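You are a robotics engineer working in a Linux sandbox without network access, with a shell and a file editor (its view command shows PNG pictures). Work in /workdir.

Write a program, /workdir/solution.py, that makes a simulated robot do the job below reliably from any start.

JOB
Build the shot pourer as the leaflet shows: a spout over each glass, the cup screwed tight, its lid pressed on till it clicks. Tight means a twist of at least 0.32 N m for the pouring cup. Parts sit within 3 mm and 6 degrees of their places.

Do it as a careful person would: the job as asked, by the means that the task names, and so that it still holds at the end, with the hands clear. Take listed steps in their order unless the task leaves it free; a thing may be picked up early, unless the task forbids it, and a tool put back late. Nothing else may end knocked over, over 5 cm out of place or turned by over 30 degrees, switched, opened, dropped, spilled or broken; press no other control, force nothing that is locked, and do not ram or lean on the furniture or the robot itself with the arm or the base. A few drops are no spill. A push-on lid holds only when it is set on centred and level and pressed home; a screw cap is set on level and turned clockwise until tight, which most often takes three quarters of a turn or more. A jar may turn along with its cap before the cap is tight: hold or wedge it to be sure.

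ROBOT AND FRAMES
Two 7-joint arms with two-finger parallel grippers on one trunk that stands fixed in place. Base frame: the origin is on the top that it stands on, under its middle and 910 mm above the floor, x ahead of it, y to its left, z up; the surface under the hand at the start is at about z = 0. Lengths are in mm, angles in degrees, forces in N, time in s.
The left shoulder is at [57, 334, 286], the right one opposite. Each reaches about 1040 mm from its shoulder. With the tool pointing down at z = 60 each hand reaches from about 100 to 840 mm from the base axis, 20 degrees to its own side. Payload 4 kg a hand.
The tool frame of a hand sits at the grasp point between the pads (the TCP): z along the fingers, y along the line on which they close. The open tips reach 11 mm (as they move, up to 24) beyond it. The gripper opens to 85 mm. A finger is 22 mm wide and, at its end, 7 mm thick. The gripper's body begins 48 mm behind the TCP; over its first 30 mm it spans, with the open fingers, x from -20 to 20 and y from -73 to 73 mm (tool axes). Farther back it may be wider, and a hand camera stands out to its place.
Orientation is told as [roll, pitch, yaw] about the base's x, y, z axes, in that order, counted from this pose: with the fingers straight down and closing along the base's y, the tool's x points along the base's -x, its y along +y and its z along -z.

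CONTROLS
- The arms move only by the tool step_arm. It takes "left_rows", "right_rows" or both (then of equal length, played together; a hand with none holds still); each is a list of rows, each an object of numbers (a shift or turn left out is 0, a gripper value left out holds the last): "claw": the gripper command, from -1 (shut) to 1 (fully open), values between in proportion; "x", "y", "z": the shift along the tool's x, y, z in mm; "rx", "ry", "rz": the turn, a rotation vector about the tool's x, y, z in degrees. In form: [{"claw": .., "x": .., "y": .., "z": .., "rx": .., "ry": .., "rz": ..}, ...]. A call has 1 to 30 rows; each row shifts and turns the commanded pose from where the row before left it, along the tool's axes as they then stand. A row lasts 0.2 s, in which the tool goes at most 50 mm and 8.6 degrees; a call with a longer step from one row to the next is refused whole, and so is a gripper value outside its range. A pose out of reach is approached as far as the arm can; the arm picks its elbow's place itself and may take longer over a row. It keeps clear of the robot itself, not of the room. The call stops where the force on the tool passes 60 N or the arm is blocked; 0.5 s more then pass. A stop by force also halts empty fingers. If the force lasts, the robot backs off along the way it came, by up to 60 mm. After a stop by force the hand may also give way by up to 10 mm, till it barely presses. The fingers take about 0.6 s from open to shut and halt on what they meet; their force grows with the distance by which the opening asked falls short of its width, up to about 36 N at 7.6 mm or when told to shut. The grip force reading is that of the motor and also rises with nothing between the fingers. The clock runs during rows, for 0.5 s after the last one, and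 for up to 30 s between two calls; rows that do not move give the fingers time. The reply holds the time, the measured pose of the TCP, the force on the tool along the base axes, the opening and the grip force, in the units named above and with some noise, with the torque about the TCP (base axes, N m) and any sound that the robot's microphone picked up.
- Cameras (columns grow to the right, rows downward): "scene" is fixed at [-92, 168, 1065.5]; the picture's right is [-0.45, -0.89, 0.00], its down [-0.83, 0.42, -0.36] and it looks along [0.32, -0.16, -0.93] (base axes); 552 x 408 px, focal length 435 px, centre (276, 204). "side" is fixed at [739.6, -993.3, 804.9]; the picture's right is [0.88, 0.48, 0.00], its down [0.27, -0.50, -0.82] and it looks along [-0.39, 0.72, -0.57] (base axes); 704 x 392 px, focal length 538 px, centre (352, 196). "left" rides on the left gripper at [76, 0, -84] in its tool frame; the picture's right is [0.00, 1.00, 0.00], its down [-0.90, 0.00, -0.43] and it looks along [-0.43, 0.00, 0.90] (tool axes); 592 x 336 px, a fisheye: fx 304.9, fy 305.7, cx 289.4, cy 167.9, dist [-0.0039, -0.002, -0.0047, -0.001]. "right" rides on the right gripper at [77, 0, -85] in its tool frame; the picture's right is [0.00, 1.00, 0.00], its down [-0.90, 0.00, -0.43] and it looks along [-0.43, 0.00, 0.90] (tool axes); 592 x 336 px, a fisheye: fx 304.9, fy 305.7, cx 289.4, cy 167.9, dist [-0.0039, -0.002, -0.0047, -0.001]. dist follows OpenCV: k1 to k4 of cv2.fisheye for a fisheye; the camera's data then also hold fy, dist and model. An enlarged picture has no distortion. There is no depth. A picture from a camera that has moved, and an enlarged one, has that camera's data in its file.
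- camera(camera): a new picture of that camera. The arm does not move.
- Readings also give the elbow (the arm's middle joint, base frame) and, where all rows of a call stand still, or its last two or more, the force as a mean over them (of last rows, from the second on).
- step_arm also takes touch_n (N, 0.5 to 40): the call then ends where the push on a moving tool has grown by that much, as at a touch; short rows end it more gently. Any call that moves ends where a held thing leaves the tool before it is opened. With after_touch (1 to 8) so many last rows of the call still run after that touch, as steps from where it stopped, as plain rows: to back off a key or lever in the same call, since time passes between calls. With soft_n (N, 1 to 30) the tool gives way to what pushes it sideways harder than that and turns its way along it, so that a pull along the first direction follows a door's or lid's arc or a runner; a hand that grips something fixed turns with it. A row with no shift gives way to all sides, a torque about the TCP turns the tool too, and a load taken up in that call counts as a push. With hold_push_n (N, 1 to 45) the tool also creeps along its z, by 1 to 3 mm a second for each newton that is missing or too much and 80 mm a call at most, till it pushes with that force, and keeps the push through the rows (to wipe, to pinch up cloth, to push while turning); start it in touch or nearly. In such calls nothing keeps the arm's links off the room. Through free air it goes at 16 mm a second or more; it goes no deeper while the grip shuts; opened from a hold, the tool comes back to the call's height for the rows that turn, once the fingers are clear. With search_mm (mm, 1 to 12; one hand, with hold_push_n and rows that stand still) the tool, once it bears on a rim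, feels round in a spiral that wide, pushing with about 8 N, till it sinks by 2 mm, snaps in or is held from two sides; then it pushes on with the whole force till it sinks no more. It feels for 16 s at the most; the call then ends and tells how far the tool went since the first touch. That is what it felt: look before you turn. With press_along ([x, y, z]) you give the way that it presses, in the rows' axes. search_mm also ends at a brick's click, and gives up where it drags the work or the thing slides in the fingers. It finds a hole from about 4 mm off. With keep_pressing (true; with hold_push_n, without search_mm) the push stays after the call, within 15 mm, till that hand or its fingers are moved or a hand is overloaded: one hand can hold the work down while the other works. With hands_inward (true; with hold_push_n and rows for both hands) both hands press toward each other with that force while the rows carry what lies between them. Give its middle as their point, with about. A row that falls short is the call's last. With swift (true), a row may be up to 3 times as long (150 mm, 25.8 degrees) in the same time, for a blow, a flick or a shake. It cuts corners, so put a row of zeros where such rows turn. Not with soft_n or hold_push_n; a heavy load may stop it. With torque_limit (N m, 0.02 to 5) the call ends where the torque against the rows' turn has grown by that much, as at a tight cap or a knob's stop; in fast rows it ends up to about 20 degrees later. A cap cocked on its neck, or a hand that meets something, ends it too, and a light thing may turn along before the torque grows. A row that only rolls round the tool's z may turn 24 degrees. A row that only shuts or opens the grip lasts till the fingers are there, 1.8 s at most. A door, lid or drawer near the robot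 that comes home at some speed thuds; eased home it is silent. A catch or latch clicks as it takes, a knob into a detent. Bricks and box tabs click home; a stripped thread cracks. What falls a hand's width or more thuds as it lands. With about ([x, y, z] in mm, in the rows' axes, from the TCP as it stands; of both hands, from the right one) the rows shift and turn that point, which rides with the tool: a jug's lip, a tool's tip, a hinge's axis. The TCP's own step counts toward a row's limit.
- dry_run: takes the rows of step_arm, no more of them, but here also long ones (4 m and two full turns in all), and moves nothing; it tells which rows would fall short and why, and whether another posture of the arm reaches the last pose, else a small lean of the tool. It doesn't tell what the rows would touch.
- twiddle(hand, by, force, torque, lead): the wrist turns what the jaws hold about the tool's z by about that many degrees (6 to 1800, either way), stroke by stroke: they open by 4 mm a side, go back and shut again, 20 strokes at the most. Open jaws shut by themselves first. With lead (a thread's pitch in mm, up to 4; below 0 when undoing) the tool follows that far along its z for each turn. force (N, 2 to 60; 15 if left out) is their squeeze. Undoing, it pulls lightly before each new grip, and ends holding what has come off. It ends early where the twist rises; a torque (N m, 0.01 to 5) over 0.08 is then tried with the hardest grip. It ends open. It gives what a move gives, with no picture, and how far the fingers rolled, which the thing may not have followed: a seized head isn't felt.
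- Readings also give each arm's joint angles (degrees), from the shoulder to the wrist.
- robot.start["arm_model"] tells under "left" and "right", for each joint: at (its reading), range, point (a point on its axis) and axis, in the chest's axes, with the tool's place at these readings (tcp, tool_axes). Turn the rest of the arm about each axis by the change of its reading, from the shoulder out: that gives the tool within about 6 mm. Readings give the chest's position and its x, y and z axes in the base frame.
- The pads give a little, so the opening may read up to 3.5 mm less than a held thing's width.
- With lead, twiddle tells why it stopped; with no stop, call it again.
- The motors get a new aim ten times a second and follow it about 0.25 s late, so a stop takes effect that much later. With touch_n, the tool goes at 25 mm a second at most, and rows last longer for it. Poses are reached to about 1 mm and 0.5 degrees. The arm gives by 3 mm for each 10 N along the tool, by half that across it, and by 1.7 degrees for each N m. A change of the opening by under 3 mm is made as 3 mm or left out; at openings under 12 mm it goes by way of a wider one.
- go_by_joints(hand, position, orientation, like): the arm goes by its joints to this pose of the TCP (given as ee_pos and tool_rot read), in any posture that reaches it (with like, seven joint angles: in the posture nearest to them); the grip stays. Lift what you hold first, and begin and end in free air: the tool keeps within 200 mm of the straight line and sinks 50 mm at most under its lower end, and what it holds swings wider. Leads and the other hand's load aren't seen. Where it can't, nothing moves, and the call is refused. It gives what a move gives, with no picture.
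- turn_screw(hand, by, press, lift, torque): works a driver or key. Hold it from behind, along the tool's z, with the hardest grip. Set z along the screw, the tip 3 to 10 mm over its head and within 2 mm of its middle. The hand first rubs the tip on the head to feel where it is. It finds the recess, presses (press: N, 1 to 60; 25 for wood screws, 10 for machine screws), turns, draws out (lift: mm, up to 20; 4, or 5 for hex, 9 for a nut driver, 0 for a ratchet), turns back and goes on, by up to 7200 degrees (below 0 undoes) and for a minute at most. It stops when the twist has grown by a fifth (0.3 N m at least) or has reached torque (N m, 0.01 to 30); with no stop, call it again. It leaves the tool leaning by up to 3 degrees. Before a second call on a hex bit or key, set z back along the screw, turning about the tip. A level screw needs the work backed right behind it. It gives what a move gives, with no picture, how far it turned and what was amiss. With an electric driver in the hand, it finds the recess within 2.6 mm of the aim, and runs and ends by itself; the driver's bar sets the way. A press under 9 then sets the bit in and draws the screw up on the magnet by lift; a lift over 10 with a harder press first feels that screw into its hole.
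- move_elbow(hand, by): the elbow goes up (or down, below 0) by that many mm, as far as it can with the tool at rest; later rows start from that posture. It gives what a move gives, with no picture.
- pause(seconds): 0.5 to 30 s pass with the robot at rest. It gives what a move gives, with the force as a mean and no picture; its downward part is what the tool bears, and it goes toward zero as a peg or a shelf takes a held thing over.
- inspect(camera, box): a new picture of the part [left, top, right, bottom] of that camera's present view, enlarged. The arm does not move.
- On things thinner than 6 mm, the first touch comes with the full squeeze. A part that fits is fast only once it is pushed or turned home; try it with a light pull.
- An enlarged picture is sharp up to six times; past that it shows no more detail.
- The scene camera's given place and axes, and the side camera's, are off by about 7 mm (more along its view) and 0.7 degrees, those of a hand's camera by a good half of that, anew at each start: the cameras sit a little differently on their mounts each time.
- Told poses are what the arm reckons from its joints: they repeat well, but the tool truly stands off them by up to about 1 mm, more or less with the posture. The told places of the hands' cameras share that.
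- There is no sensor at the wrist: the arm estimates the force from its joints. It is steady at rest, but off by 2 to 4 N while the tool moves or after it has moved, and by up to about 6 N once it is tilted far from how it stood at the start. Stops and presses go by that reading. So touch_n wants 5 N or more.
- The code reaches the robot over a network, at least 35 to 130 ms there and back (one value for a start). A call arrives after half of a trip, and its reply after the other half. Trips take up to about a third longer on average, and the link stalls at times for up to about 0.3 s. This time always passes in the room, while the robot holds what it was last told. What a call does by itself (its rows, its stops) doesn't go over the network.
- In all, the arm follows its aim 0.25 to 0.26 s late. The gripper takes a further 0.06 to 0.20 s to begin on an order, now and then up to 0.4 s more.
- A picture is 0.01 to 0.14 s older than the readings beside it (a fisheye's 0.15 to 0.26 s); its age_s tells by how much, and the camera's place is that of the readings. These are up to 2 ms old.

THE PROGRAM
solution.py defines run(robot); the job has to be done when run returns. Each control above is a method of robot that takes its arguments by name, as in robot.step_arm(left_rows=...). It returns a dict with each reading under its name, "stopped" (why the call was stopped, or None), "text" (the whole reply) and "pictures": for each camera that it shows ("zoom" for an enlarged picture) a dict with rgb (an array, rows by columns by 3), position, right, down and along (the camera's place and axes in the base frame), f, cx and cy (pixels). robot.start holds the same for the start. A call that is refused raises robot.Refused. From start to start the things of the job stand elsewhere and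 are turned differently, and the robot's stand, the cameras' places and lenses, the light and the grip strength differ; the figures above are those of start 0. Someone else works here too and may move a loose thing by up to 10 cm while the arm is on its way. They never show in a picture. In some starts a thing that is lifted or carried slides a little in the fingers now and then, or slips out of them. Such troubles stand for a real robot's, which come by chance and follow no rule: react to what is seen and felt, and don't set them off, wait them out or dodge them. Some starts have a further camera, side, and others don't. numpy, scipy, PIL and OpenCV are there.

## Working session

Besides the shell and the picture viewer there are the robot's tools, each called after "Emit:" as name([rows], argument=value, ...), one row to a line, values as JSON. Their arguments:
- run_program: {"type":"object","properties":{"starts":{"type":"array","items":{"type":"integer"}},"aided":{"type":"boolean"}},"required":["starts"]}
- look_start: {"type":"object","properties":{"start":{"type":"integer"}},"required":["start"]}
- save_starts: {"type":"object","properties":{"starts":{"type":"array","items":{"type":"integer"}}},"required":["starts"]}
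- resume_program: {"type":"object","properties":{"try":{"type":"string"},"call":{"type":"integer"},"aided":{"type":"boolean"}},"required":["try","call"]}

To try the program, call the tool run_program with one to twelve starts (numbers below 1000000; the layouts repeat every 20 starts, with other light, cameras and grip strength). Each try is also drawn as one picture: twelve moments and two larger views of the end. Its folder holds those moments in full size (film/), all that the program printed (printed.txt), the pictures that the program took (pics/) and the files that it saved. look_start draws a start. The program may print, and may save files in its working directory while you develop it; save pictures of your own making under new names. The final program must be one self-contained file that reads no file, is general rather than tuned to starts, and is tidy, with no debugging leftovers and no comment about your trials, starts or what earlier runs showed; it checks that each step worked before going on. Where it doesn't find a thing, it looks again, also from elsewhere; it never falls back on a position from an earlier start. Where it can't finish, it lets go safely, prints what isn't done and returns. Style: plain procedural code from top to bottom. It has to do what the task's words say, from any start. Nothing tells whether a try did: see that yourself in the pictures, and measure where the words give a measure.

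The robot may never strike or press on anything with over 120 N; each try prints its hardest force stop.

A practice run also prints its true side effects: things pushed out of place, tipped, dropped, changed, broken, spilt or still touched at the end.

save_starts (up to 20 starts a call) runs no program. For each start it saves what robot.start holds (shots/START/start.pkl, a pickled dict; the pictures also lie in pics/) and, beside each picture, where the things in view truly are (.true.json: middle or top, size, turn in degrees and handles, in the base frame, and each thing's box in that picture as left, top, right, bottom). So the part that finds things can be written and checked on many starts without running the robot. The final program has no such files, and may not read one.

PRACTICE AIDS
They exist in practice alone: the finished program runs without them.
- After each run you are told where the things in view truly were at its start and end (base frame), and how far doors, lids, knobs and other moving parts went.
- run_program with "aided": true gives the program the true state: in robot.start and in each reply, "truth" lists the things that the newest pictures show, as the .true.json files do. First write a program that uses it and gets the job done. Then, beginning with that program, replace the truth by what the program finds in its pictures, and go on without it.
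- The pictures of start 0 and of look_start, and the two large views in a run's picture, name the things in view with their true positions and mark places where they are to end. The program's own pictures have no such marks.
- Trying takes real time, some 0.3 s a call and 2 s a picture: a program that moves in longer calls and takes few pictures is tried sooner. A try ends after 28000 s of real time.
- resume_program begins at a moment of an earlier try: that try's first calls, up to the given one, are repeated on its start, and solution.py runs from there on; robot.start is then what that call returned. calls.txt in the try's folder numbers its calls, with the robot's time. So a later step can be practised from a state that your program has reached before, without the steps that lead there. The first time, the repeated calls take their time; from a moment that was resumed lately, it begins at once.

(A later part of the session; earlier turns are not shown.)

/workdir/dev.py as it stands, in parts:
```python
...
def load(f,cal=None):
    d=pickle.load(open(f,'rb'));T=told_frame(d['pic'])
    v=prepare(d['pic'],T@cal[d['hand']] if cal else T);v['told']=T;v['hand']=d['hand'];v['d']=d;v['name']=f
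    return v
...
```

View /workdir/v/a.png

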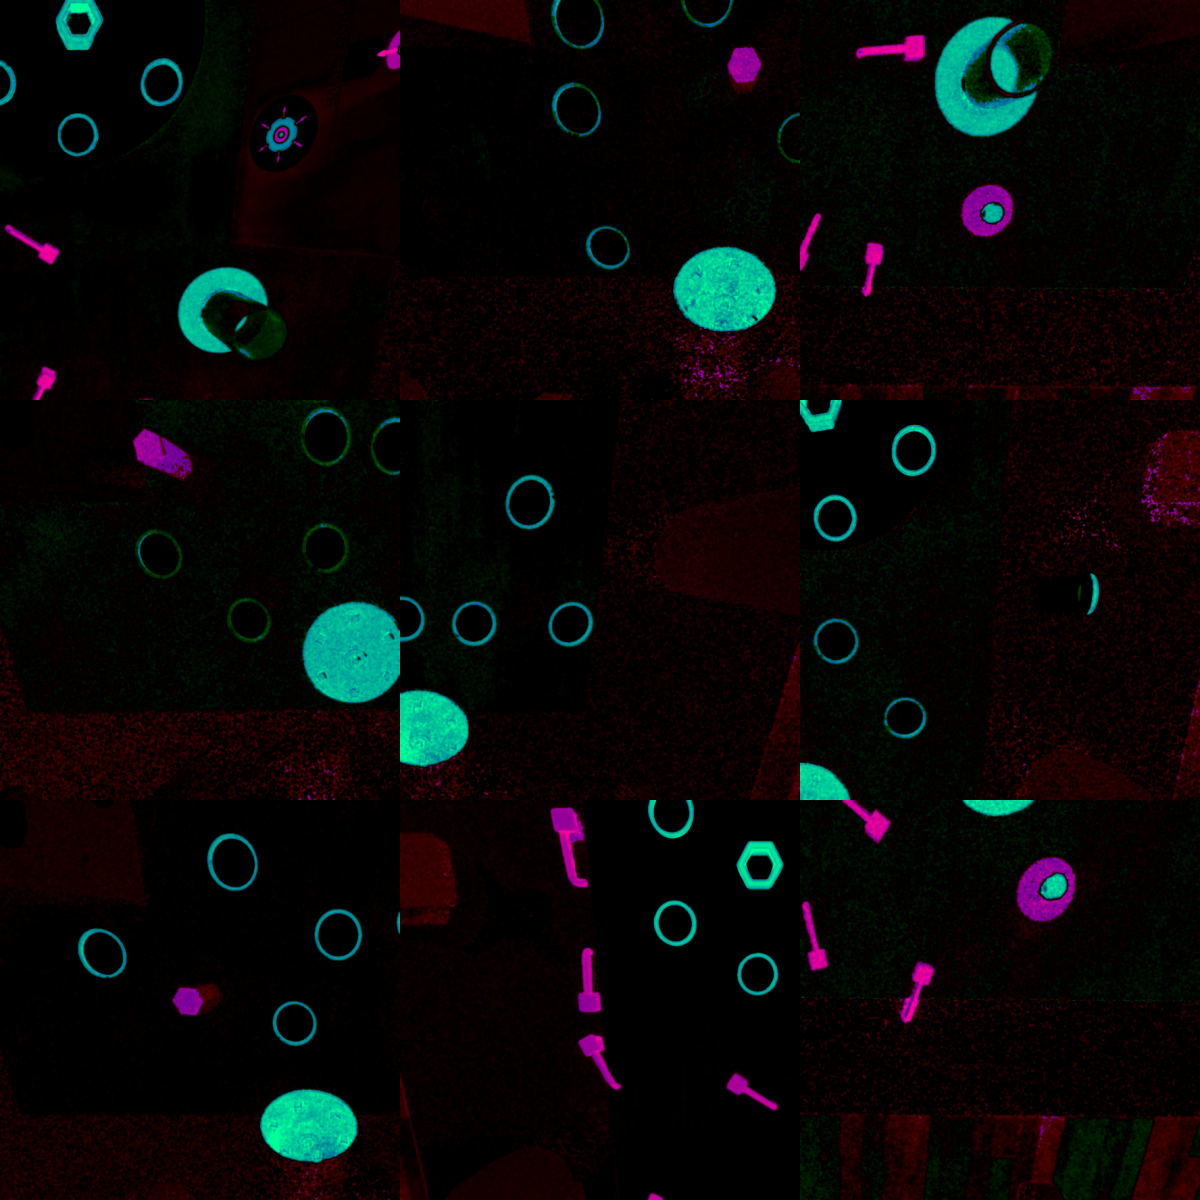

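```bash
cd /workdir && ls -la && for f in src/*.py; do echo "=== $f"; cat $f; done
```

```text
total 96
drwxr-xr-x  8 agent agent 4096 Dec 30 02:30 .
drwxr-xr-x 22 root  root  4096 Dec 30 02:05 ..
-rw-r--r--  1 agent agent  562 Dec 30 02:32 c1.py
-rw-r--r--  1 agent agent  457 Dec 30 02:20 cal0.pkl
-rw-r--r--  1 agent agent 3075 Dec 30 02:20 dev.py
-rw-r--r--  1 agent agent 1215 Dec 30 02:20 g1.py
-rw-r--r--  1 agent agent 2681 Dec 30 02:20 g2.py
-rw-r--r--  1 agent agent 1754 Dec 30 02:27 g3.py
-rw-r--r--  1 agent agent  686 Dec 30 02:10 mont.py
drwxr-xr-x  2 agent agent 4096 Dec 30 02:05 pics
-rw-r--r--  1 agent agent  720 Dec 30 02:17 pm.py
drwxr-xr-x 17 agent agent 4096 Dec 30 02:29 runs
drwxr-xr-x 22 agent agent 4096 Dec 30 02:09 shots
-rw-r--r--  1 agent agent 6803 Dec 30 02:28 solution.py
drwxr-xr-x  2 agent agent 4096 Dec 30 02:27 src
drwxr-xr-x  3 agent agent 4096 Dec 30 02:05 start0
-rw-r--r--  1 agent agent  186 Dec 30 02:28 sv.py
drwxr-xr-x  2 agent agent 4096 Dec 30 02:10 v
-rw-r--r--  1 agent agent 1764 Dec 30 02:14 x1.py
-rw-r--r--  1 agent agent 2136 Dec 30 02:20 x2.py
-rw-r--r--  1 agent agent 1157 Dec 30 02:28 x3.py
-rw-r--r--  1 agent agent 3827 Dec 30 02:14 xlib.py
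=== src/10_geom.py
import cv2
import numpy as np
from scipy.optimize import least_squares
from scipy.spatial.transform import Rotation


# ---------------------------------------------------------------- frames (4 x 4, mm, degrees)

def shift(x=0.0, y=0.0, z=0.0):
    frame = np.eye(4)
    frame[:3, 3] = x, y, z
    return frame


def turn(x=0.0, y=0.0, z=0.0):
    """The frame that is turned by this rotation vector."""
    frame = np.eye(4)
    frame[:3, :3] = cv2.Rodrigues(np.radians([x, y, z]))[0]
    return frame


def nudge(six):
    return shift(*six[:3]) @ turn(*six[3:])


def inverse(frame):
    back = np.eye(4)
    back[:3, :3] = frame[:3, :3].T
    back[:3, 3] = -frame[:3, :3].T @ frame[:3, 3]
    return back


def carry(frame, points):
    return np.asarray(points, float) @ frame[:3, :3].T + frame[:3, 3]


def turn_of(frame):
    return Rotation.from_matrix(frame[:3, :3]).as_rotvec(degrees=True)


def heading(vector):
    return np.degrees(np.arctan2(vector[1], vector[0]))


def lean(frame):
    """The angle between a frame's z and the vertical."""
    return np.degrees(np.arccos(np.clip(frame[2, 2], -1, 1)))


def wrap(angle, period=360):
    return (angle + period / 2) % period - period / 2


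def length(vector):
    return np.linalg.norm(vector, axis=-1)


def unit(vector):
    return vector / (length(vector)[..., None] + 1e-12)


def gap(one, other):
    """How far two frames are apart, in mm and in degrees."""
    between = inverse(one) @ other
    return length(between[:3, 3]), length(turn_of(between))


=== src/20_mesh.py
# ---------------------------------------------------------------- shapes

YELLOWER = (0.5, 0.3, -0.8)
REDDER = (0.8, -0.5, -0.3)


def lathe(profile, sides=36, frame=np.eye(4), tint=(0, 0, 0), skip=(), spacing=2.5, clear=False):
    """A body from its (radius, height) profile, which runs outward, up and inward again.

    With few sides it is a prism, the radius being that of its flats, one of which faces x.
    The edges are sampled as points, each with its direction and the normals of its two faces.
    tint is how its colour differs from that of its background. The profile's corners in skip
    give no edge; a clear body hides nothing."""
    profile = np.array(profile, float)
    angles = (np.arange(sides + 1) - 0.5) * 2 * np.pi / sides
    radii = profile[:, :1] / np.cos(np.pi / sides)
    grid = carry(frame, np.dstack([radii * np.cos(angles), radii * np.sin(angles), profile[:, 1:] + 0 * angles]))
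    faces = np.stack([grid[:-1, :-1], grid[:-1, 1:], grid[1:, 1:], grid[1:, :-1]], axis=2)
    normals = unit(np.cross(faces[:, :, 2] - faces[:, :, 0], faces[:, :, 3] - faces[:, :, 1]))
    edges = []
    for i, (radius, height) in enumerate(profile):
        lines = []
        if radius > 0 and i not in skip:
            lines.append((grid[i, :-1], grid[i, 1:], normals[max(i - 1, 0)], normals[min(i, len(faces) - 1)], True))
        if i < len(faces) and abs(profile[i + 1, 1] - height) > 1.6:
            lines.append((grid[i, :-1], grid[i + 1, :-1], np.roll(normals[i], 1, axis=0), normals[i], sides <= 6))
        for start, end, one, other, sharp in lines:
            count = max(1, round(length(end[0] - start[0]) / spacing))
            for share in (np.arange(count) + 0.5) / count:
                edges.append(np.column_stack([start + share * (end - start), unit(end - start), one, other,
                                              np.full(sides, sharp), np.tile(tint, (sides, 1))]))
    return {"edges": np.vstack(edges), "faces": faces.reshape(-1, 4, 3)[:0 if clear else None]}


def joined(*bodies):
    return {key: np.concatenate([body[key] for body in bodies]) for key in ("edges", "faces")}


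def pipe(start, end, radius):
    along = np.subtract(end, start)
    frame = shift(*start) @ turn(y=np.degrees(np.arctan2(along[0], along[2])))
    return lathe([(radius, 0), (radius, length(along))], 16, frame, REDDER, skip=(0, 1))


=== src/30_fit.py
# ---------------------------------------------------------------- fitting shapes to pictures

def project(view, points):
    seen = carry(inverse(view["frame"]), points)
    return view["f"] * seen[..., :2] / np.maximum(seen[..., 2:], 1) + view["centre"]


def on_plane(view, pixels, height):
    """Where the rays through these pixels meet a level plane."""
    flat = (np.asarray(pixels, float) - view["centre"]) / view["f"]
    rays = np.concatenate([flat, np.ones_like(flat[..., :1])], axis=-1) @ view["frame"][:3, :3].T
    eye = view["frame"][:3, 3]
    return eye + rays * (height - eye[2]) / np.minimum(rays[..., 2:], -1e-3)


def hidden(eye, points, faces):
    """Which points have one of these four-cornered faces between them and the eye."""
    corners = (faces - eye).astype(np.float32)
    normals = np.cross(corners[:, 2] - corners[:, 0], corners[:, 3] - corners[:, 1])
    depths = np.sum(normals * corners[:, 0], axis=1)
    corners, normals, depths = corners[depths < 0], normals[depths < 0], depths[depths < 0]
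    rays = (points - eye).astype(np.float32)
    covered = (rays - 1.2 * unit(rays)) @ normals.T < depths
    for k in range(4):
        covered &= rays @ np.cross(corners[:, k], corners[:, (k + 1) % 4]).T <= 0
    return covered.any(axis=1)


def visible_edges(view, shape, pose, screens=()):
    """The edge samples of a shape that a view shows; screens are faces that stand in the way."""
    eye = carry(inverse(pose), view["frame"][:3, 3])
    edges = shape["edges"]
    one, other = (np.sum(edges[:, k:k + 3] * (eye - edges[:, :3]), axis=1) > 0 for k in (6, 9))
    tints = edges[:, 13:16] * (one != other)[:, None]
    edges = np.column_stack([edges[:, :13], tints, edges[:, 16:]])[np.where(edges[:, 12] > 0, one | other, one != other)]
    pixels = project(view, carry(pose, edges[:, :3]))
    edges = edges[np.all((pixels > 5) & (pixels < np.array(view["grey"].shape[1::-1]) - 6), axis=1)]
    faces = np.concatenate([shape["faces"], *(carry(inverse(pose), s) for s in (view["fingers"], *screens))])
    return edges[~hidden(eye, edges[:, :3], faces)]


def sample(image, pixels):
    pixels = pixels.astype(np.float32)
    return cv2.remap(image, pixels[..., 0], pixels[..., 1], cv2.INTER_LINEAR, borderMode=cv2.BORDER_REPLICATE)


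def find_edges(view, edges, pose, reach):
    """For each sample: its pixel, its normal, the offset to the best edge nearby, that edge's strength."""
    points = carry(pose, edges[:, :3])
    pixels = project(view, points)
    along = unit(project(view, points + 0.1 * edges[:, 3:6] @ pose[:3, :3].T) - pixels)
    normals = along[:, ::-1] * (-1, 1)
    outward = project(view, points + 0.1 * (edges[:, 6:9] + edges[:, 9:12]) @ pose[:3, :3].T) - pixels
    normals *= np.where(np.sum(outward * normals, axis=1) < 0, -1, 1)[:, None]
    steps = np.arange(-np.ceil(2 * reach) - 2, np.ceil(2 * reach) + 3)
    spots = pixels[:, None] + steps[:, None] * normals[:, None]
    slopes = [sum(sample(view[key], spots + k * along[:, None]) for k in (-2, 0, 2)) / 3 for key in ("dx", "dy")]
    change = slopes[0] * normals[:, None, :1] + slopes[1] * normals[:, None, 1:]
    across = length(change)
    lengthwise = length(slopes[0] * along[:, None, :1] + slopes[1] * along[:, None, 1:])
    before, middle, after = across[:, :-2], across[:, 1:-1], across[:, 2:]
    strength = np.maximum(middle - 1.5 * lengthwise[:, 1:-1], 0) / view["grain"]
    strength = strength ** 2 / (strength ** 2 + 9) * ((middle >= before) & (middle > after))
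    strength *= np.where(np.sum(change[:, 1:-1] * edges[:, None, 13:16], axis=2) > 0.05 * middle, 0.15, 1)
    offsets = steps[1:-1] + np.clip((after - before) / (2 * (2 * middle - before - after) + 1e-9), -0.5, 0.5)
    best = np.argmax(strength * np.sqrt(middle) * np.exp(-0.5 * (offsets / reach) ** 2), axis=1)
    rows = np.arange(len(edges))
    return pixels, normals, offsets[rows, best], strength[rows, best]


def fit(shape, pose, views, spread, reach=3.0, screens=()):
    """Moves a shape till its edges lie on those of the views; gives its pose and the share that matches.

    spread tells how far the pose may be off along and about its own axes; reach is the first search width in mm."""
    spread, first = np.array(spread, float) + 1e-6, pose
    total = np.zeros(6)
    trials = [nudge(0.01 * axis) for axis in np.eye(6)]
    for turn_number, width in enumerate(np.geomspace(reach, 0.35, 12)):
        if turn_number % 4 == 0:
            shown = [(view, visible_edges(view, shape, pose, screens)) for view in views]
            shown = [(view, edges) for view, edges in shown if len(edges) > 8]
        if not shown:
            return pose, 0.0
        slopes, offsets, strengths = [], [], []
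        for view, edges in shown:
            scale = view["f"] / length(pose[:3, 3] - view["frame"][:3, 3])
            pixels, normals, offset, strength = find_edges(view, edges, pose, max(1.2, width * scale))
            moved = [project(view, carry(pose @ trial, edges[:, :3])) - pixels for trial in trials]
            slopes.append(np.sum(np.array(moved) * normals, axis=2).T / (0.01 * scale))
            offsets.append(offset / scale)
            strengths.append(strength)
        slopes, offsets, strengths = np.vstack(slopes), np.concatenate(offsets), np.concatenate(strengths)
        step = np.zeros(6)
        for soft in (1.0, 0.7, 0.5, 0.5):
            weights = strengths / (1 + ((offsets - slopes @ step) / (soft * width)) ** 2) ** 2 / (0.5 + width) ** 2
            step = np.linalg.solve(slopes.T * weights @ slopes + np.diag(spread ** -2),
                                   slopes.T @ (weights * offsets) - total / spread ** 2)
        total += step
        pose = first @ nudge(total)
    return pose, float(np.mean(strengths * np.exp(-0.5 * ((offsets - slopes @ step) / 0.45) ** 2)))


def prepare(picture, frame):
    """A view: a picture with its camera's true frame and its slopes."""
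    smooth = cv2.GaussianBlur(np.sqrt(picture["rgb"].astype(np.float32) + 4), (0, 0), 1.0)
    grey = smooth.mean(axis=2, keepdims=True)
    stressed = 2.5 * smooth - 1.5 * grey
    dx, dy = (cv2.Sobel(stressed, cv2.CV_32F, *order, scale=1 / 8) for order in ((1, 0), (0, 1)))
    return {"frame": frame, "f": picture["f"], "centre": np.array([picture["cx"], picture["cy"]]) - 0.5,
            "rgb": picture["rgb"], "grey": grey[..., 0], "dx": dx, "dy": dy, "fingers": np.zeros((0, 4, 3)),
            "grain": max(0.02, float(np.percentile(length(dx[::4, ::4]), 35)))}


def told_frame(picture):
    frame = shift(*picture["position"])
    axes = np.column_stack([picture[key] for key in ("right", "down", "along")])
    frame[:3, :3] = Rotation.from_matrix(axes).as_matrix()
    return frame


=== src/40_motion.py
# ---------------------------------------------------------------- moving the arms

DOWN = np.diag([-1.0, 1.0, -1.0, 1.0])
SIDE = {"left": 1, "right": -1}
WRIST = 310.0


def note(cell, reply):
    if "clock" in reply:
        cell["reading"] = reply
    return reply


def tool(cell, hand):
    """The measured pose of a hand."""
    reading = cell["reading"]
    pose = shift(*reading[hand + "_ee_pos"])
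    pose[:3, :3] = Rotation.from_euler("xyz", reading[hand + "_tool_rot"], degrees=True).as_matrix()
    return pose @ DOWN


def hand_at(point, yaw, pitch=0.0):
    return shift(*point) @ turn(z=yaw) @ turn(y=pitch) @ DOWN


def raised(pose, by):
    return shift(z=by) @ pose


def at_height(pose, height):
    return raised(pose, height - pose[2, 3])


def arm_terms(cell, hand, pose):
    """A pose as the arm sees it: the wrist's radius and bearing, the height, the tool's tilt and its roll."""
    upright = pose @ DOWN
    axis = np.cross((0, 0, 1), upright[:3, 2])
    tilt = unit(axis) * lean(upright)
    wrist = carry(pose, (0, 0, -WRIST)) - cell["shoulder"][hand]
    roll = heading((turn(*-tilt) @ upright)[:3, 0]) - heading(wrist)
    return np.array([length(wrist[:2]), heading(wrist), pose[2, 3], *tilt[:2], (SIDE[hand] * roll + 15) % 360 - 15])


def arc(cell, hand, start, goal):
    """Poses from start to goal, round the shoulder and never through the end of the wrist's travel."""
    first, last = arm_terms(cell, hand, start), arm_terms(cell, hand, goal)
    if gap(start, cell["aim"][hand])[1] < 1:
        rolled = 165 - cell["reading"][hand + "_joint angles"][6]
        first[5] = rolled + wrap(first[5] - rolled)
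    if abs(wrap(last[5] - first[5])) < 12:
        last[5] = first[5] + wrap(last[5] - first[5])
    for count in range(1, 200):
        poses = []
        for radius, bearing, height, tilt_x, tilt_y, roll in np.linspace(first, last, count + 1):
            pose = turn(tilt_x, tilt_y) @ turn(z=bearing + SIDE[hand] * roll) @ DOWN
            wrist = cell["shoulder"][hand] + carry(turn(z=bearing), (radius, 0, 0))
            poses.append(shift(*(wrist + WRIST * pose[:3, 2])[:2], height) @ pose)
        if all(np.less(gap(one, other), (45, 8.4)).all() for one, other in zip(poses, poses[1:])):
            return poses[1:]


def line(start, goal, step=40.0):
    """Poses along the straight line from start to goal."""
    millimetres, degrees = gap(start, goal)
    count = int(max(millimetres / step, degrees / 8)) + 1
    way, spin = goal[:3, 3] - start[:3, 3], turn_of(inverse(start) @ goal)
    return [shift(*way * k / count) @ start @ turn(*spin * k / count) for k in range(1, count + 1)]


def rows_for(start, poses):
    rows = []
    for one, other in zip([start] + poses, poses):
        step = inverse(one) @ other
        rows.append(dict(zip(("x", "y", "z", "rx", "ry", "rz"), map(float, [*step[:3, 3], *turn_of(step)]))))
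    return rows


def claw(opening):
    return float(np.clip(opening / 42.5 - 1, -1, 1))


def follow(cell, hand, poses, opening=None, **options):
    """Moves a hand through these poses; tells whether it got to the last one."""
    rows = rows_for(cell["aim"][hand], poses)
    if opening is not None:
        rows[0]["claw"] = claw(opening)
    for first in range(0, len(rows), 30):
        reply = note(cell, cell["robot"].step_arm(**{hand + "_rows": rows[first:first + 30]}, **options))
        if reply["stopped"]:
            break
    reached = tool(cell, hand)
    arrived = not reply["stopped"] and np.less(gap(reached, poses[-1]), (5, 2.5)).all()
    lag = inverse(poses[-1]) @ reached
    cell["aim"][hand] = poses[-1] @ nudge(0.5 * np.r_[lag[:3, 3], turn_of(lag)]) if arrived else reached
    return arrived


def in_reach(cell, hand, poses):
    """Whether the arm can go through these poses from where it is."""
    picked = [poses[k] for k in np.unique(np.linspace(0, len(poses) - 1, 30).round().astype(int))]
    try:
        reply = cell["robot"].dry_run(**{hand + "_rows": rows_for(cell["aim"][hand], picked)})
    except cell["robot"].Refused:
        return False
    return "fall short" not in reply["text"]
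```

```bash
cd /workdir && cat dev.py && cat x3.py && cat pm.py && cat c1.py
```

```text
import pickle,glob,sys,json,time
for f in ('10_geom','20_mesh','30_fit'): exec(open(f'/workdir/src/{f}.py').read())
from pm import tile
np.set_printoptions(precision=2,suppress=True,linewidth=160)
def load(f,cal=None):
    d=pickle.load(open(f,'rb'));T=told_frame(d['pic'])
    v=prepare(d['pic'],T@cal[d['hand']] if cal else T);v['told']=T;v['hand']=d['hand'];v['d']=d;v['name']=f
    return v
def draw(v,items,up=1,col=(0,255,255)):
    im=cv2.resize(np.ascontiguousarray(v['rgb']),None,fx=up,fy=up,interpolation=cv2.INTER_CUBIC)
    for sh,T in items:
        e=visible_edges(v,sh,T)
        for p in project(v,carry(T,e[:,:3])):
            cv2.circle(im,tuple(np.round(((p+.5)*up-.5)*16).astype(int)),14,col,-1,cv2.LINE_AA,4)
    return im
def geofit(build,g,views,posef,q,camf=None,reach=(3,2,1.5,1,.7,.5,.5,.4,.4,.4),prior=30):
    """fit dims g (dict) and extra params q; build(g)->shape; posef(q,i)->pose; camf(q,i)->frame"""
    names=list(g);x=np.array([g[n] for n in names]+list(q),float);k=len(names);x0=x.copy()
    for w in reach:
        mk=lambda x:build(dict(zip(names,x[:k])))
        sh=mk(x);sh['edges']=np.c_[sh['edges'],np.arange(len(sh['edges']))]
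        shs=[mk(x+0.001*np.eye(len(x))[j]) if j<k else sh for j in range(len(x))]
        J=[];O=[];W=[]
        for i,v in enumerate(views):
            if camf:v['frame']=camf(x[k:],i)
            T=posef(x[k:],i);e=visible_edges(v,sh,T);idx=e[:,-1].astype(int)
            sc=v['f']/length(T[:3,3]-v['frame'][:3,3])
            px,n,o,s=find_edges(v,e,T,max(1.2,w*sc));Jv=[]
            for j in range(len(x)):
                xx=x+0.001*np.eye(len(x))[j];vv=dict(v)
                if camf:vv['frame']=camf(xx[k:],i)
                E=shs[j]['edges'] if len(shs[j]['edges'])==len(sh['edges']) else sh['edges']
                Jv.append(np.sum((project(vv,carry(posef(xx[k:],i),E[idx,:3]))-px)*n,1)/0.001/sc)
            J.append(np.array(Jv).T);O.append(o/sc);W.append(s)
        J=np.vstack(J);O=np.concatenate(O);W=np.concatenate(W);st=np.zeros(len(x))
        for it in range(4):
            ww=W/(1+((O-J@st)/(0.7*w))**2)**2
            pr=np.r_[np.full(k,5.),np.broadcast_to(prior,len(x)-k)];A=J.T*ww@J+np.diag(1/pr**2)
            st=np.linalg.solve(A,J.T@(ww*O)-(x-np.r_[x0[:k],np.where(pr[k:]<1,0,x0[k:])])/pr**2)
        x+=st
    print({n:round(a,2) for n,a in zip(names,x.tolist())},x[k:k+15] if names else '','rms',np.sqrt(np.sum(ww*(O-J@st)**2)/ww.sum()).round(3))
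    if camf:
        for i,v in enumerate(views):v['frame']=camf(x[k:],i)
    return dict(zip(names,x[:k])),x[k:]

def multi(build,g,V,T0,free=(30,30,30,.001,.001,30),reach=(3,2,1.5,1.5,1,1,.7,.5,.5,.4,.4),pre=True):
    n=len(V)
    posef=lambda q,i:shift(*q[6+3*i:9+3*i])@T0@nudge(q[:6])
    pr=np.r_[free,np.full(3*n,.6)]
    q=np.zeros(6+3*n)
    if pre:_,q=geofit(lambda _:build(g),{},V,posef,q,reach=(4,3,3,2,2),prior=pr)
    g,q=geofit(build,g,V,posef,q,reach=reach,prior=pr)
    print('pose',(T0@nudge(q[:6]))[:3,3],turn_of(T0@nudge(q[:6])))
    return g,[draw(v,[(build(g),posef(q,i))]) for i,v in enumerate(V)]
import pickle
def run(robot):
    cell={'robot':robot,'reading':robot.start}
    cell['shoulder']={h:np.array(robot.start['arm_model'][h]['point'][1])+robot.start['chest position'] for h in SIDE}
    cell['aim']={h:tool(cell,h) for h in SIDE}
    def go(h,p):
        ok=follow(cell,h,arc(cell,h,cell['aim'][h],p))
        r=cell['reading']
        if not ok:print(h,ok,p[:3,3].round(),r[h+'_ee_pos'],r[h+'_joint angles'],r['stopped'])
    by=[t for t in robot.start['truth'] if t['name']=='marble base'][0]['centre'][1]
    out=[]
    park={h:hand_at((390,SIDE[h]*400,380),SIDE[h]*90) for h in SIDE}
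    go('right',park['right'])
    for h in ('left','right'):
        for y,pt in ((100,10),(330,4)):
            P=hand_at((0,0,0),SIDE[h]*90,pt)
            P=shift(*(np.array([320,SIDE[h]*y,490])-carry(P,(76.5,0,-84.5))))@P
            go(h,P)
            for box in ([100,0,330,215],[250,0,480,215]):
                r=robot.inspect(camera=h,box=box)
                out.append(dict(pic=r['pictures']['zoom'],hand=h,tool=tool(cell,h),opening=85))
        go(h,park[h])
    pickle.dump(dict(views=out,truth=robot.start['truth']),open('survey.pkl','wb'))
import sys,pickle,numpy as np,cv2
def tile(ims,out,cols,size=None):
    if size: ims=[cv2.resize(i,(int(i.shape[1]*size/i.shape[0]),size),interpolation=cv2.INTER_AREA) for i in ims]
    h=max(i.shape[0] for i in ims);w=max(i.shape[1] for i in ims)
    M=np.zeros((h*((len(ims)+cols-1)//cols),w*cols,3),np.uint8)
    for k,i in enumerate(ims):M[k//cols*h:k//cols*h+i.shape[0],k%cols*w:k%cols*w+i.shape[1]]=i
    cv2.imwrite(out,M[...,::-1])
if __name__=='__main__':
    ims=[]
    for f in sys.argv[4:]:
        i=np.ascontiguousarray(pickle.load(open(f,'rb'))['pic']['rgb']).copy();cv2.putText(i,f.split('/')[-1][:-4],(3,18),0,0.6,(255,255,0),1);ims.append(i)
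    tile(ims,sys.argv[1],int(sys.argv[2]),int(sys.argv[3]))
from dev import *
ims=[]
for s,k in ((1,5),(6,2),(7,7),(1,2),(13,3),(14,1),(16,2),(17,4),(19,7)):
    d=pickle.load(open(f'runs/007_start{s}/survey.pkl','rb'))
    rgb=d['views'][k]['pic']['rgb']
    L=np.log(cv2.GaussianBlur(rgb.astype(np.float32),(0,0),1)+12)
    a=L[...,0]-L[...,1];b=L[...,1]-L[...,2]
    h=a-0.7*b;print(np.median(h).round(3),end=' ');h-=np.median(h)
    red=h;yel=np.minimum(-h,b-0.17)
    ims.append(np.dstack([np.clip(red/.25,0,1),np.clip(yel/.25,0,1),0.6*((red>.09)|(yel>.08))]).__mul__(255).astype(np.uint8))
tile(ims,'v/a.png',3,400)
```

```bash
cd /workdir && cat g1.py g2.py g3.py; ls runs/004_start0 runs/005_start0; python -c "
import pickle
d=pickle.load(open('runs/007_start3/survey.pkl','rb'))
for t in d['truth']: print(t)
"
```

```text
from dev import *
D='runs/004_start0/'
def base(g):
    z=g['top']
    return joined(lathe([(125,0),(125,z),(0,z)],96,skip=(0,),spacing=30),
      lathe([(g['ho'],z),(g['ho'],40),(g['hi'],40),(g['hi'],z)],6,tint=YELLOWER,skip=(3,),spacing=3),
      *[lathe([(g['ro'],z),(g['ro'],z+g['rh']),(g['ri'],z+g['rh']),(g['ri'],z)],36,turn(z=60*k)@shift(g['R']),YELLOWER,skip=(0,3),spacing=4) for k in range(6)])
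V=[load(D+f'{n}{k}.pkl') for n in('base','sock') for k in range(6)]+[load(D+f'rbase{k}.pkl') for k in range(4)]
vi=list(range(6))*2+[6,7,8,9]
for fs in (0.98,1.02,1.04,1):
  for v in V:v['f']=v['d']['pic']['f']*fs
  g=dict(top=18.5,ho=19.1,hi=13.2,ro=21.3,ri=17.6,rh=5,R=98)
  posef=lambda q,i:shift(*q[15+3*vi[i]:18+3*vi[i]])@shift(339+q[0],20+q[1],9+q[45])@turn(z=-90+q[2])
  camf=lambda q,i:V[i]['told']@nudge(q[3:9] if V[i]['hand']=='left' else q[9:15])
  q=np.r_[0.26,0.17,0.28,0.11,-0.77,-11.3-(fs-1)*300,0.01,0.09,0.12,1.79,-3.5,-4.09-(fs-1)*300,0.29,0.21,-0.08,np.zeros(31)]
  g,q=geofit(base,g,V,posef,q,camf,reach=(1.5,1.5,1,1,.7,.5,.5,.4,.4),prior=np.r_[np.full(15,30),np.full(30,.3),5]);print(fs,q[15:45].std(),q[45])
pickle.dump({'left':nudge(q[3:9]),'right':nudge(q[9:15])},open('cal0.pkl','wb'))
from dev import *
D='runs/004_start0/';cal=pickle.load(open('cal0.pkl','rb'))
L=lambda n,ks:[load(D+f'{n}{k}.pkl',cal) for k in ks]
def hub(g):
    z=g['z']
    return joined(lathe([(0,z-g['t']),(g['R'],z-g['t']),(g['R'],z),(0,z)],72,tint=YELLOWER,spacing=30),
      lathe([(g['br'],z),(g['br'],g['bz']),(g['sr'],g['bz']),(g['sr'],g['sz']-2.5),(g['st'],g['sz']),(0,g['sz'])],36,skip=(0,2,3),spacing=3),
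      *[lathe([(g['p'],z),(g['p'],g['pz']),(0,g['pz'])],4,turn(z=60*k)@shift(g['P']),skip=(0,),spacing=2) for k in range(6)])
g,I=multi(hub,dict(z=20,t=4,R=60,br=13,bz=42,sr=5,st=4,sz=51,p=4.5,pz=32.3,P=44),L('hub',range(4)),shift(304,395,9)@turn(z=-90),free=(30,30,.001,.001,.001,30))
out=[I[0],I[2],I[3]]
def col(g):
    return lathe([(0,0),(g['a']-g['c'],0),(g['a'],g['c']),(g['a'],g['h']-g['c']),(g['a']-g['c'],g['h']),(0,g['h'])],6)
g,I=multi(col,dict(a=13,c=1.3,h=75),L('col',range(3)),shift(530,349,9)@turn(z=139),free=(30,30,.001,.001,.001,30));out+=[I[0]]
def glass(g):
    return joined(lathe([(g['o2'],g['b']),(g['o'],g['h']),(g['i'],g['h']),(g['i2'],g['b']),(g['o2'],g['b'])],48,tint=YELLOWER,skip=(4,)),lathe([(g['f'],0),(g['o2']-.3,g['b'])],48,clear=True,skip=(1,)))
g,I=multi(glass,dict(o=21.8,i=19.2,h=55,b=50,o2=21.2,i2=18.6,f=16),L('glass',range(2)),shift(533,287,9),free=(30,30,.001,.001,.001,.001));out+=[I[0],I[1]]
tile(out,'v/a.png',3)
def cup(g):
    return joined(lathe([(g['R'],0),(g['R'],g['t']),(g['c'],g['t']),(g['c'],g['cz']),(0,g['cz'])],72,tint=YELLOWER,skip=(2,)),lathe([(g['o'],g['cz']),(g['o'],g['h']),(g['i'],g['h']),(g['i'],g['cz'])],48,clear=True,skip=(0,3),spacing=3))
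g,I=multi(cup,dict(R=54,t=4,c=28,cz=16,o=28,i=25,h=96),L('cup',range(3)),shift(430,-196,9),free=(30,30,.001,.001,.001,.001));out=I[1:]
def spout(g):
    a=g['a'];P=[(a,0,g['z0']),(g['x1'],0,g['z1']),(g['x2'],0,g['z2']),(g['x3'],0,g['z3']),(g['x3'],0,g['z4'])]
    return joined(lathe([(0,0),(a,0),(a,g['h']),(0,g['h'])],4,tint=REDDER,spacing=1.7),*[pipe(p,q,g['r']) for p,q in zip(P,P[1:])])
g,I=multi(spout,dict(a=9,h=20,z0=14,x1=47,z1=14,x2=52,z2=12,x3=54,z3=7,z4=0,r=3.2),L('spout',range(2,6)),shift(368,-375,9)@turn(z=-123)@shift(-24),free=(30,30,.001,.001,.001,30));out+=[I[1],I[3]]
V=L('lid',range(6))
def lid(g):
    return joined(lathe([(g['R'],g['z0']),(g['R'],g['z1']),(0,g['z1'])],48),lathe([(g['k'],g['k0']),(g['k'],g['k1']-2),(g['k']-2,g['k1']),(0,g['k1'])],36,tint=YELLOWER))
c=on_plane(V[5],np.array([(1615-1320),(730-440)])*592/440,9+32);print(c,on_plane(V[2],np.array([(1133-880),(642-440)])*592/440,9+32))
g,I=multi(lid,dict(R=28,z0=6,z1=10,k=10,k0=17,k1=32),V,shift(c[0],c[1],9),free=(30,30,.001,.001,.001,.001));out+=[I[2],I[5]]
tile(out,'v/b.png',3)
from dev import *
D='runs/005_start0/';cal=pickle.load(open('cal0.pkl','rb'))
def tool(v,h):
    r=v['d']['r'];T=shift(*r[h+'_ee_pos']);T[:3,:3]=Rotation.from_euler('xyz',r[h+'_tool_rot'],degrees=True).as_matrix()@np.diag([-1.,1,-1]);return T
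out=[]
v=load(D+'spout_u0.pkl',cal)
b=lambda g:lathe([(g['i'],10),(g['i'],0),(8.8,0),(8.8,19.3),(0,19.3)],4,spacing=1,skip=(0,))
g,I=multi(b,dict(i=5),[v],tool(v,'right')@shift(z=29)@turn(y=180),free=(3,3,3,.9,.9,.9));out+=I
v=load(D+'lid_u0.pkl',cal)
b=lambda g:lathe([(0,0),(g['a'],0),(g['b'],1.5),(g['b'],g['z']),(28.8,g['z']),(28.8,12.3)],48,skip=(3,))
g,I=multi(b,dict(a=23.3,b=24.8,z=8),[v],tool(v,'right')@shift(z=45)@turn(y=180),free=(2,2,.9,.9,.9,.01));out+=I
v=load(D+'cup_u0.pkl',cal)
b=lambda g:lathe([(g['i'],5),(g['i'],0),(54,0),(54,3.8)],48,skip=(0,))
g,I=multi(b,dict(i=5.2),[v],tool(v,'right')@shift(z=89.3)@turn(y=180),free=(2,2,2,.9,.9,.01));out+=I
v=load(D+'hub_u0.pkl',cal)
b=lambda g:joined(lathe([(0,g['d']),(g['i'],g['d']),(g['i'],0),(g['o'],0),(g['o'],g['z'])],6,spacing=1.3),lathe([(0,g['z']),(60,g['z']),(60,19.5)],72))
g,I=multi(b,dict(i=13.3,o=19,z=15.5,d=15.5),[v],tool(v,'left')@shift(z=48.3)@turn(y=180)@turn(z=30),free=(2,2,2,.9,.9,3));out+=I
for w in (0,26,44,60,85):
    v=load(D+f'fing{w}.pkl',cal);op=v['d']['r']['left_opening']
    b=lambda g:joined(*[lathe([(0,0),(11,0),(11,g['t']),(0,g['t'])],4,turn(z=a)@shift(0,g['w'],g['tip']-18.75)@turn(x=-90)@np.diag([g['x']/11,g['l']/11,1,1]),spacing=1.9) for a in (0,180)])
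    tip=24-57.15+np.sqrt(57.15**2-(op/2-5.5)**2);print(op,tip)
    g,I=multi(lambda g:b({**g,'l':18.75,'x':11}),dict(t=5,w=op/2+.5,tip=tip),[v],tool(v,'left'),free=(.9,.9,.001,.001,.001,.001),pre=False)
    if w in(26,85):out+=I
tile(out,'v/a.png',3,500)
runs/004_start0:
base0.pkl
base1.pkl
base2.pkl
base3.pkl
base4.pkl
base5.pkl
basefish.pkl
calls.txt
col0.pkl
col1.pkl
col2.pkl
cup0.pkl
cup1.pkl
cup2.pkl
film
film.png
glass0.pkl
glass1.pkl
glass2.pkl
hub0.pkl
hub1.pkl
hub2.pkl
hub3.pkl
lid0.pkl
lid1.pkl
lid2.pkl
lid3.pkl
lid4.pkl
lid5.pkl
pics
printed.txt
rbase0.pkl
rbase1.pkl
rbase2.pkl
rbase3.pkl
sock0.pkl
sock1.pkl
sock2.pkl
sock3.pkl
sock4.pkl
sock5.pkl
solution.py
spout0.pkl
spout1.pkl
spout2.pkl
spout3.pkl
spout4.pkl
spout5.pkl

runs/005_start0:
calls.txt
cup_in.pkl
cup_inz.pkl
cup_s.pkl
cup_u0.pkl
film
film.png
fing0.pkl
fing26.pkl
fing44.pkl
fing60.pkl
fing85.pkl
grip0.pkl
grip1.pkl
grip2.pkl
grip3.pkl
grip4.pkl
hub_in.pkl
hub_inz.pkl
hub_s.pkl
hub_u0.pkl
lid_in.pkl
lid_inz.pkl
lid_s.pkl
lid_u0.pkl
pics
printed.txt
solution.py
spout_in.pkl
spout_inz.pkl
spout_s.pkl
spout_u0.pkl
{'name': 'marble base', 'centre': [340.0, -30.0, 29.0], 'size': [250.0, 250.0, 40.0], 'yaw': -90.0, 'tilt': 0, 'foot_top_z': [9.0, 49.0]}
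{'name': 'walnut column', 'centre': [400.0, 387.0, 47.0], 'size': [26.0, 30.0, 75.0], 'yaw': 75.0, 'tilt': 0, 'foot_top_z': [9.0, 84.0]}
{'name': 'brass hub', 'centre': [304.0, 345.0, 35.0], 'size': [120.0, 120.0, 51.0], 'yaw': -90.0, 'tilt': 0, 'foot_top_z': [9.0, 60.0]}
{'name': 'shot glass', 'centre': [171.0, -51.0, 37.0], 'size': [44.0, 43.0, 55.0], 'yaw': -116.0, 'tilt': 0, 'foot_top_z': [9.0, 64.0]}
{'name': 'copper spout', 'centre': [107.0, -169.0, 10.0], 'size': [66.0, 18.0, 20.0], 'yaw': -107.0, 'tilt': 0, 'foot_top_z': [0.0, 20.0]}
{'name': 'shot glass', 'centre': [97.0, 191.0, 19.0], 'size': [44.0, 43.0, 55.0], 'yaw': 104.0, 'tilt': 84, 'foot_top_z': [-14.0, 52.0]}
{'name': 'copper spout', 'centre': [241.0, -227.0, 19.0], 'size': [66.0, 18.0, 20.0], 'yaw': 1.0, 'tilt': 0, 'foot_top_z': [9.0, 29.0]}
{'name': 'shot glass', 'centre': [422.0, 222.0, 37.0], 'size': [44.0, 43.0, 55.0], 'yaw': 139.0, 'tilt': 0, 'foot_top_z': [9.0, 64.0]}
{'name': 'copper spout', 'centre': [172.0, -335.0, 13.0], 'size': [66.0, 18.0, 20.0], 'yaw': -20.0, 'tilt': 85, 'foot_top_z': [0.0, 25.0]}
{'name': 'shot glass', 'centre': [405.0, 311.0, 37.0], 'size': [44.0, 43.0, 55.0], 'yaw': -86.0, 'tilt': 0, 'foot_top_z': [9.0, 64.0]}
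{'name': 'copper spout', 'centre': [280.0, -443.0, 19.0], 'size': [66.0, 18.0, 20.0], 'yaw': -85.0, 'tilt': 0, 'foot_top_z': [9.0, 29.0]}
{'name': 'shot glass', 'centre': [438.0, 150.0, 37.0], 'size': [44.0, 43.0, 55.0], 'yaw': -90.0, 'tilt': 0, 'foot_top_z': [9.0, 64.0]}
{'name': 'copper spout', 'centre': [403.0, -453.0, 19.0], 'size': [66.0, 18.0, 20.0], 'yaw': -41.0, 'tilt': 0, 'foot_top_z': [9.0, 29.0]}
{'name': 'shot glass', 'centre': [526.0, 290.0, 37.0], 'size': [44.0, 43.0, 55.0], 'yaw': -140.0, 'tilt': 0, 'foot_top_z': [9.0, 64.0]}
{'name': 'copper spout', 'centre': [526.0, -385.0, 19.0], 'size': [66.0, 18.0, 20.0], 'yaw': -51.0, 'tilt': 0, 'foot_top_z': [9.0, 29.0]}
{'name': 'pouring cup', 'centre': [450.0, -255.0, 57.0], 'size': [108.0, 108.0, 96.0], 'yaw': -90.0, 'tilt': 0, 'foot_top_z': [9.0, 105.0]}
```

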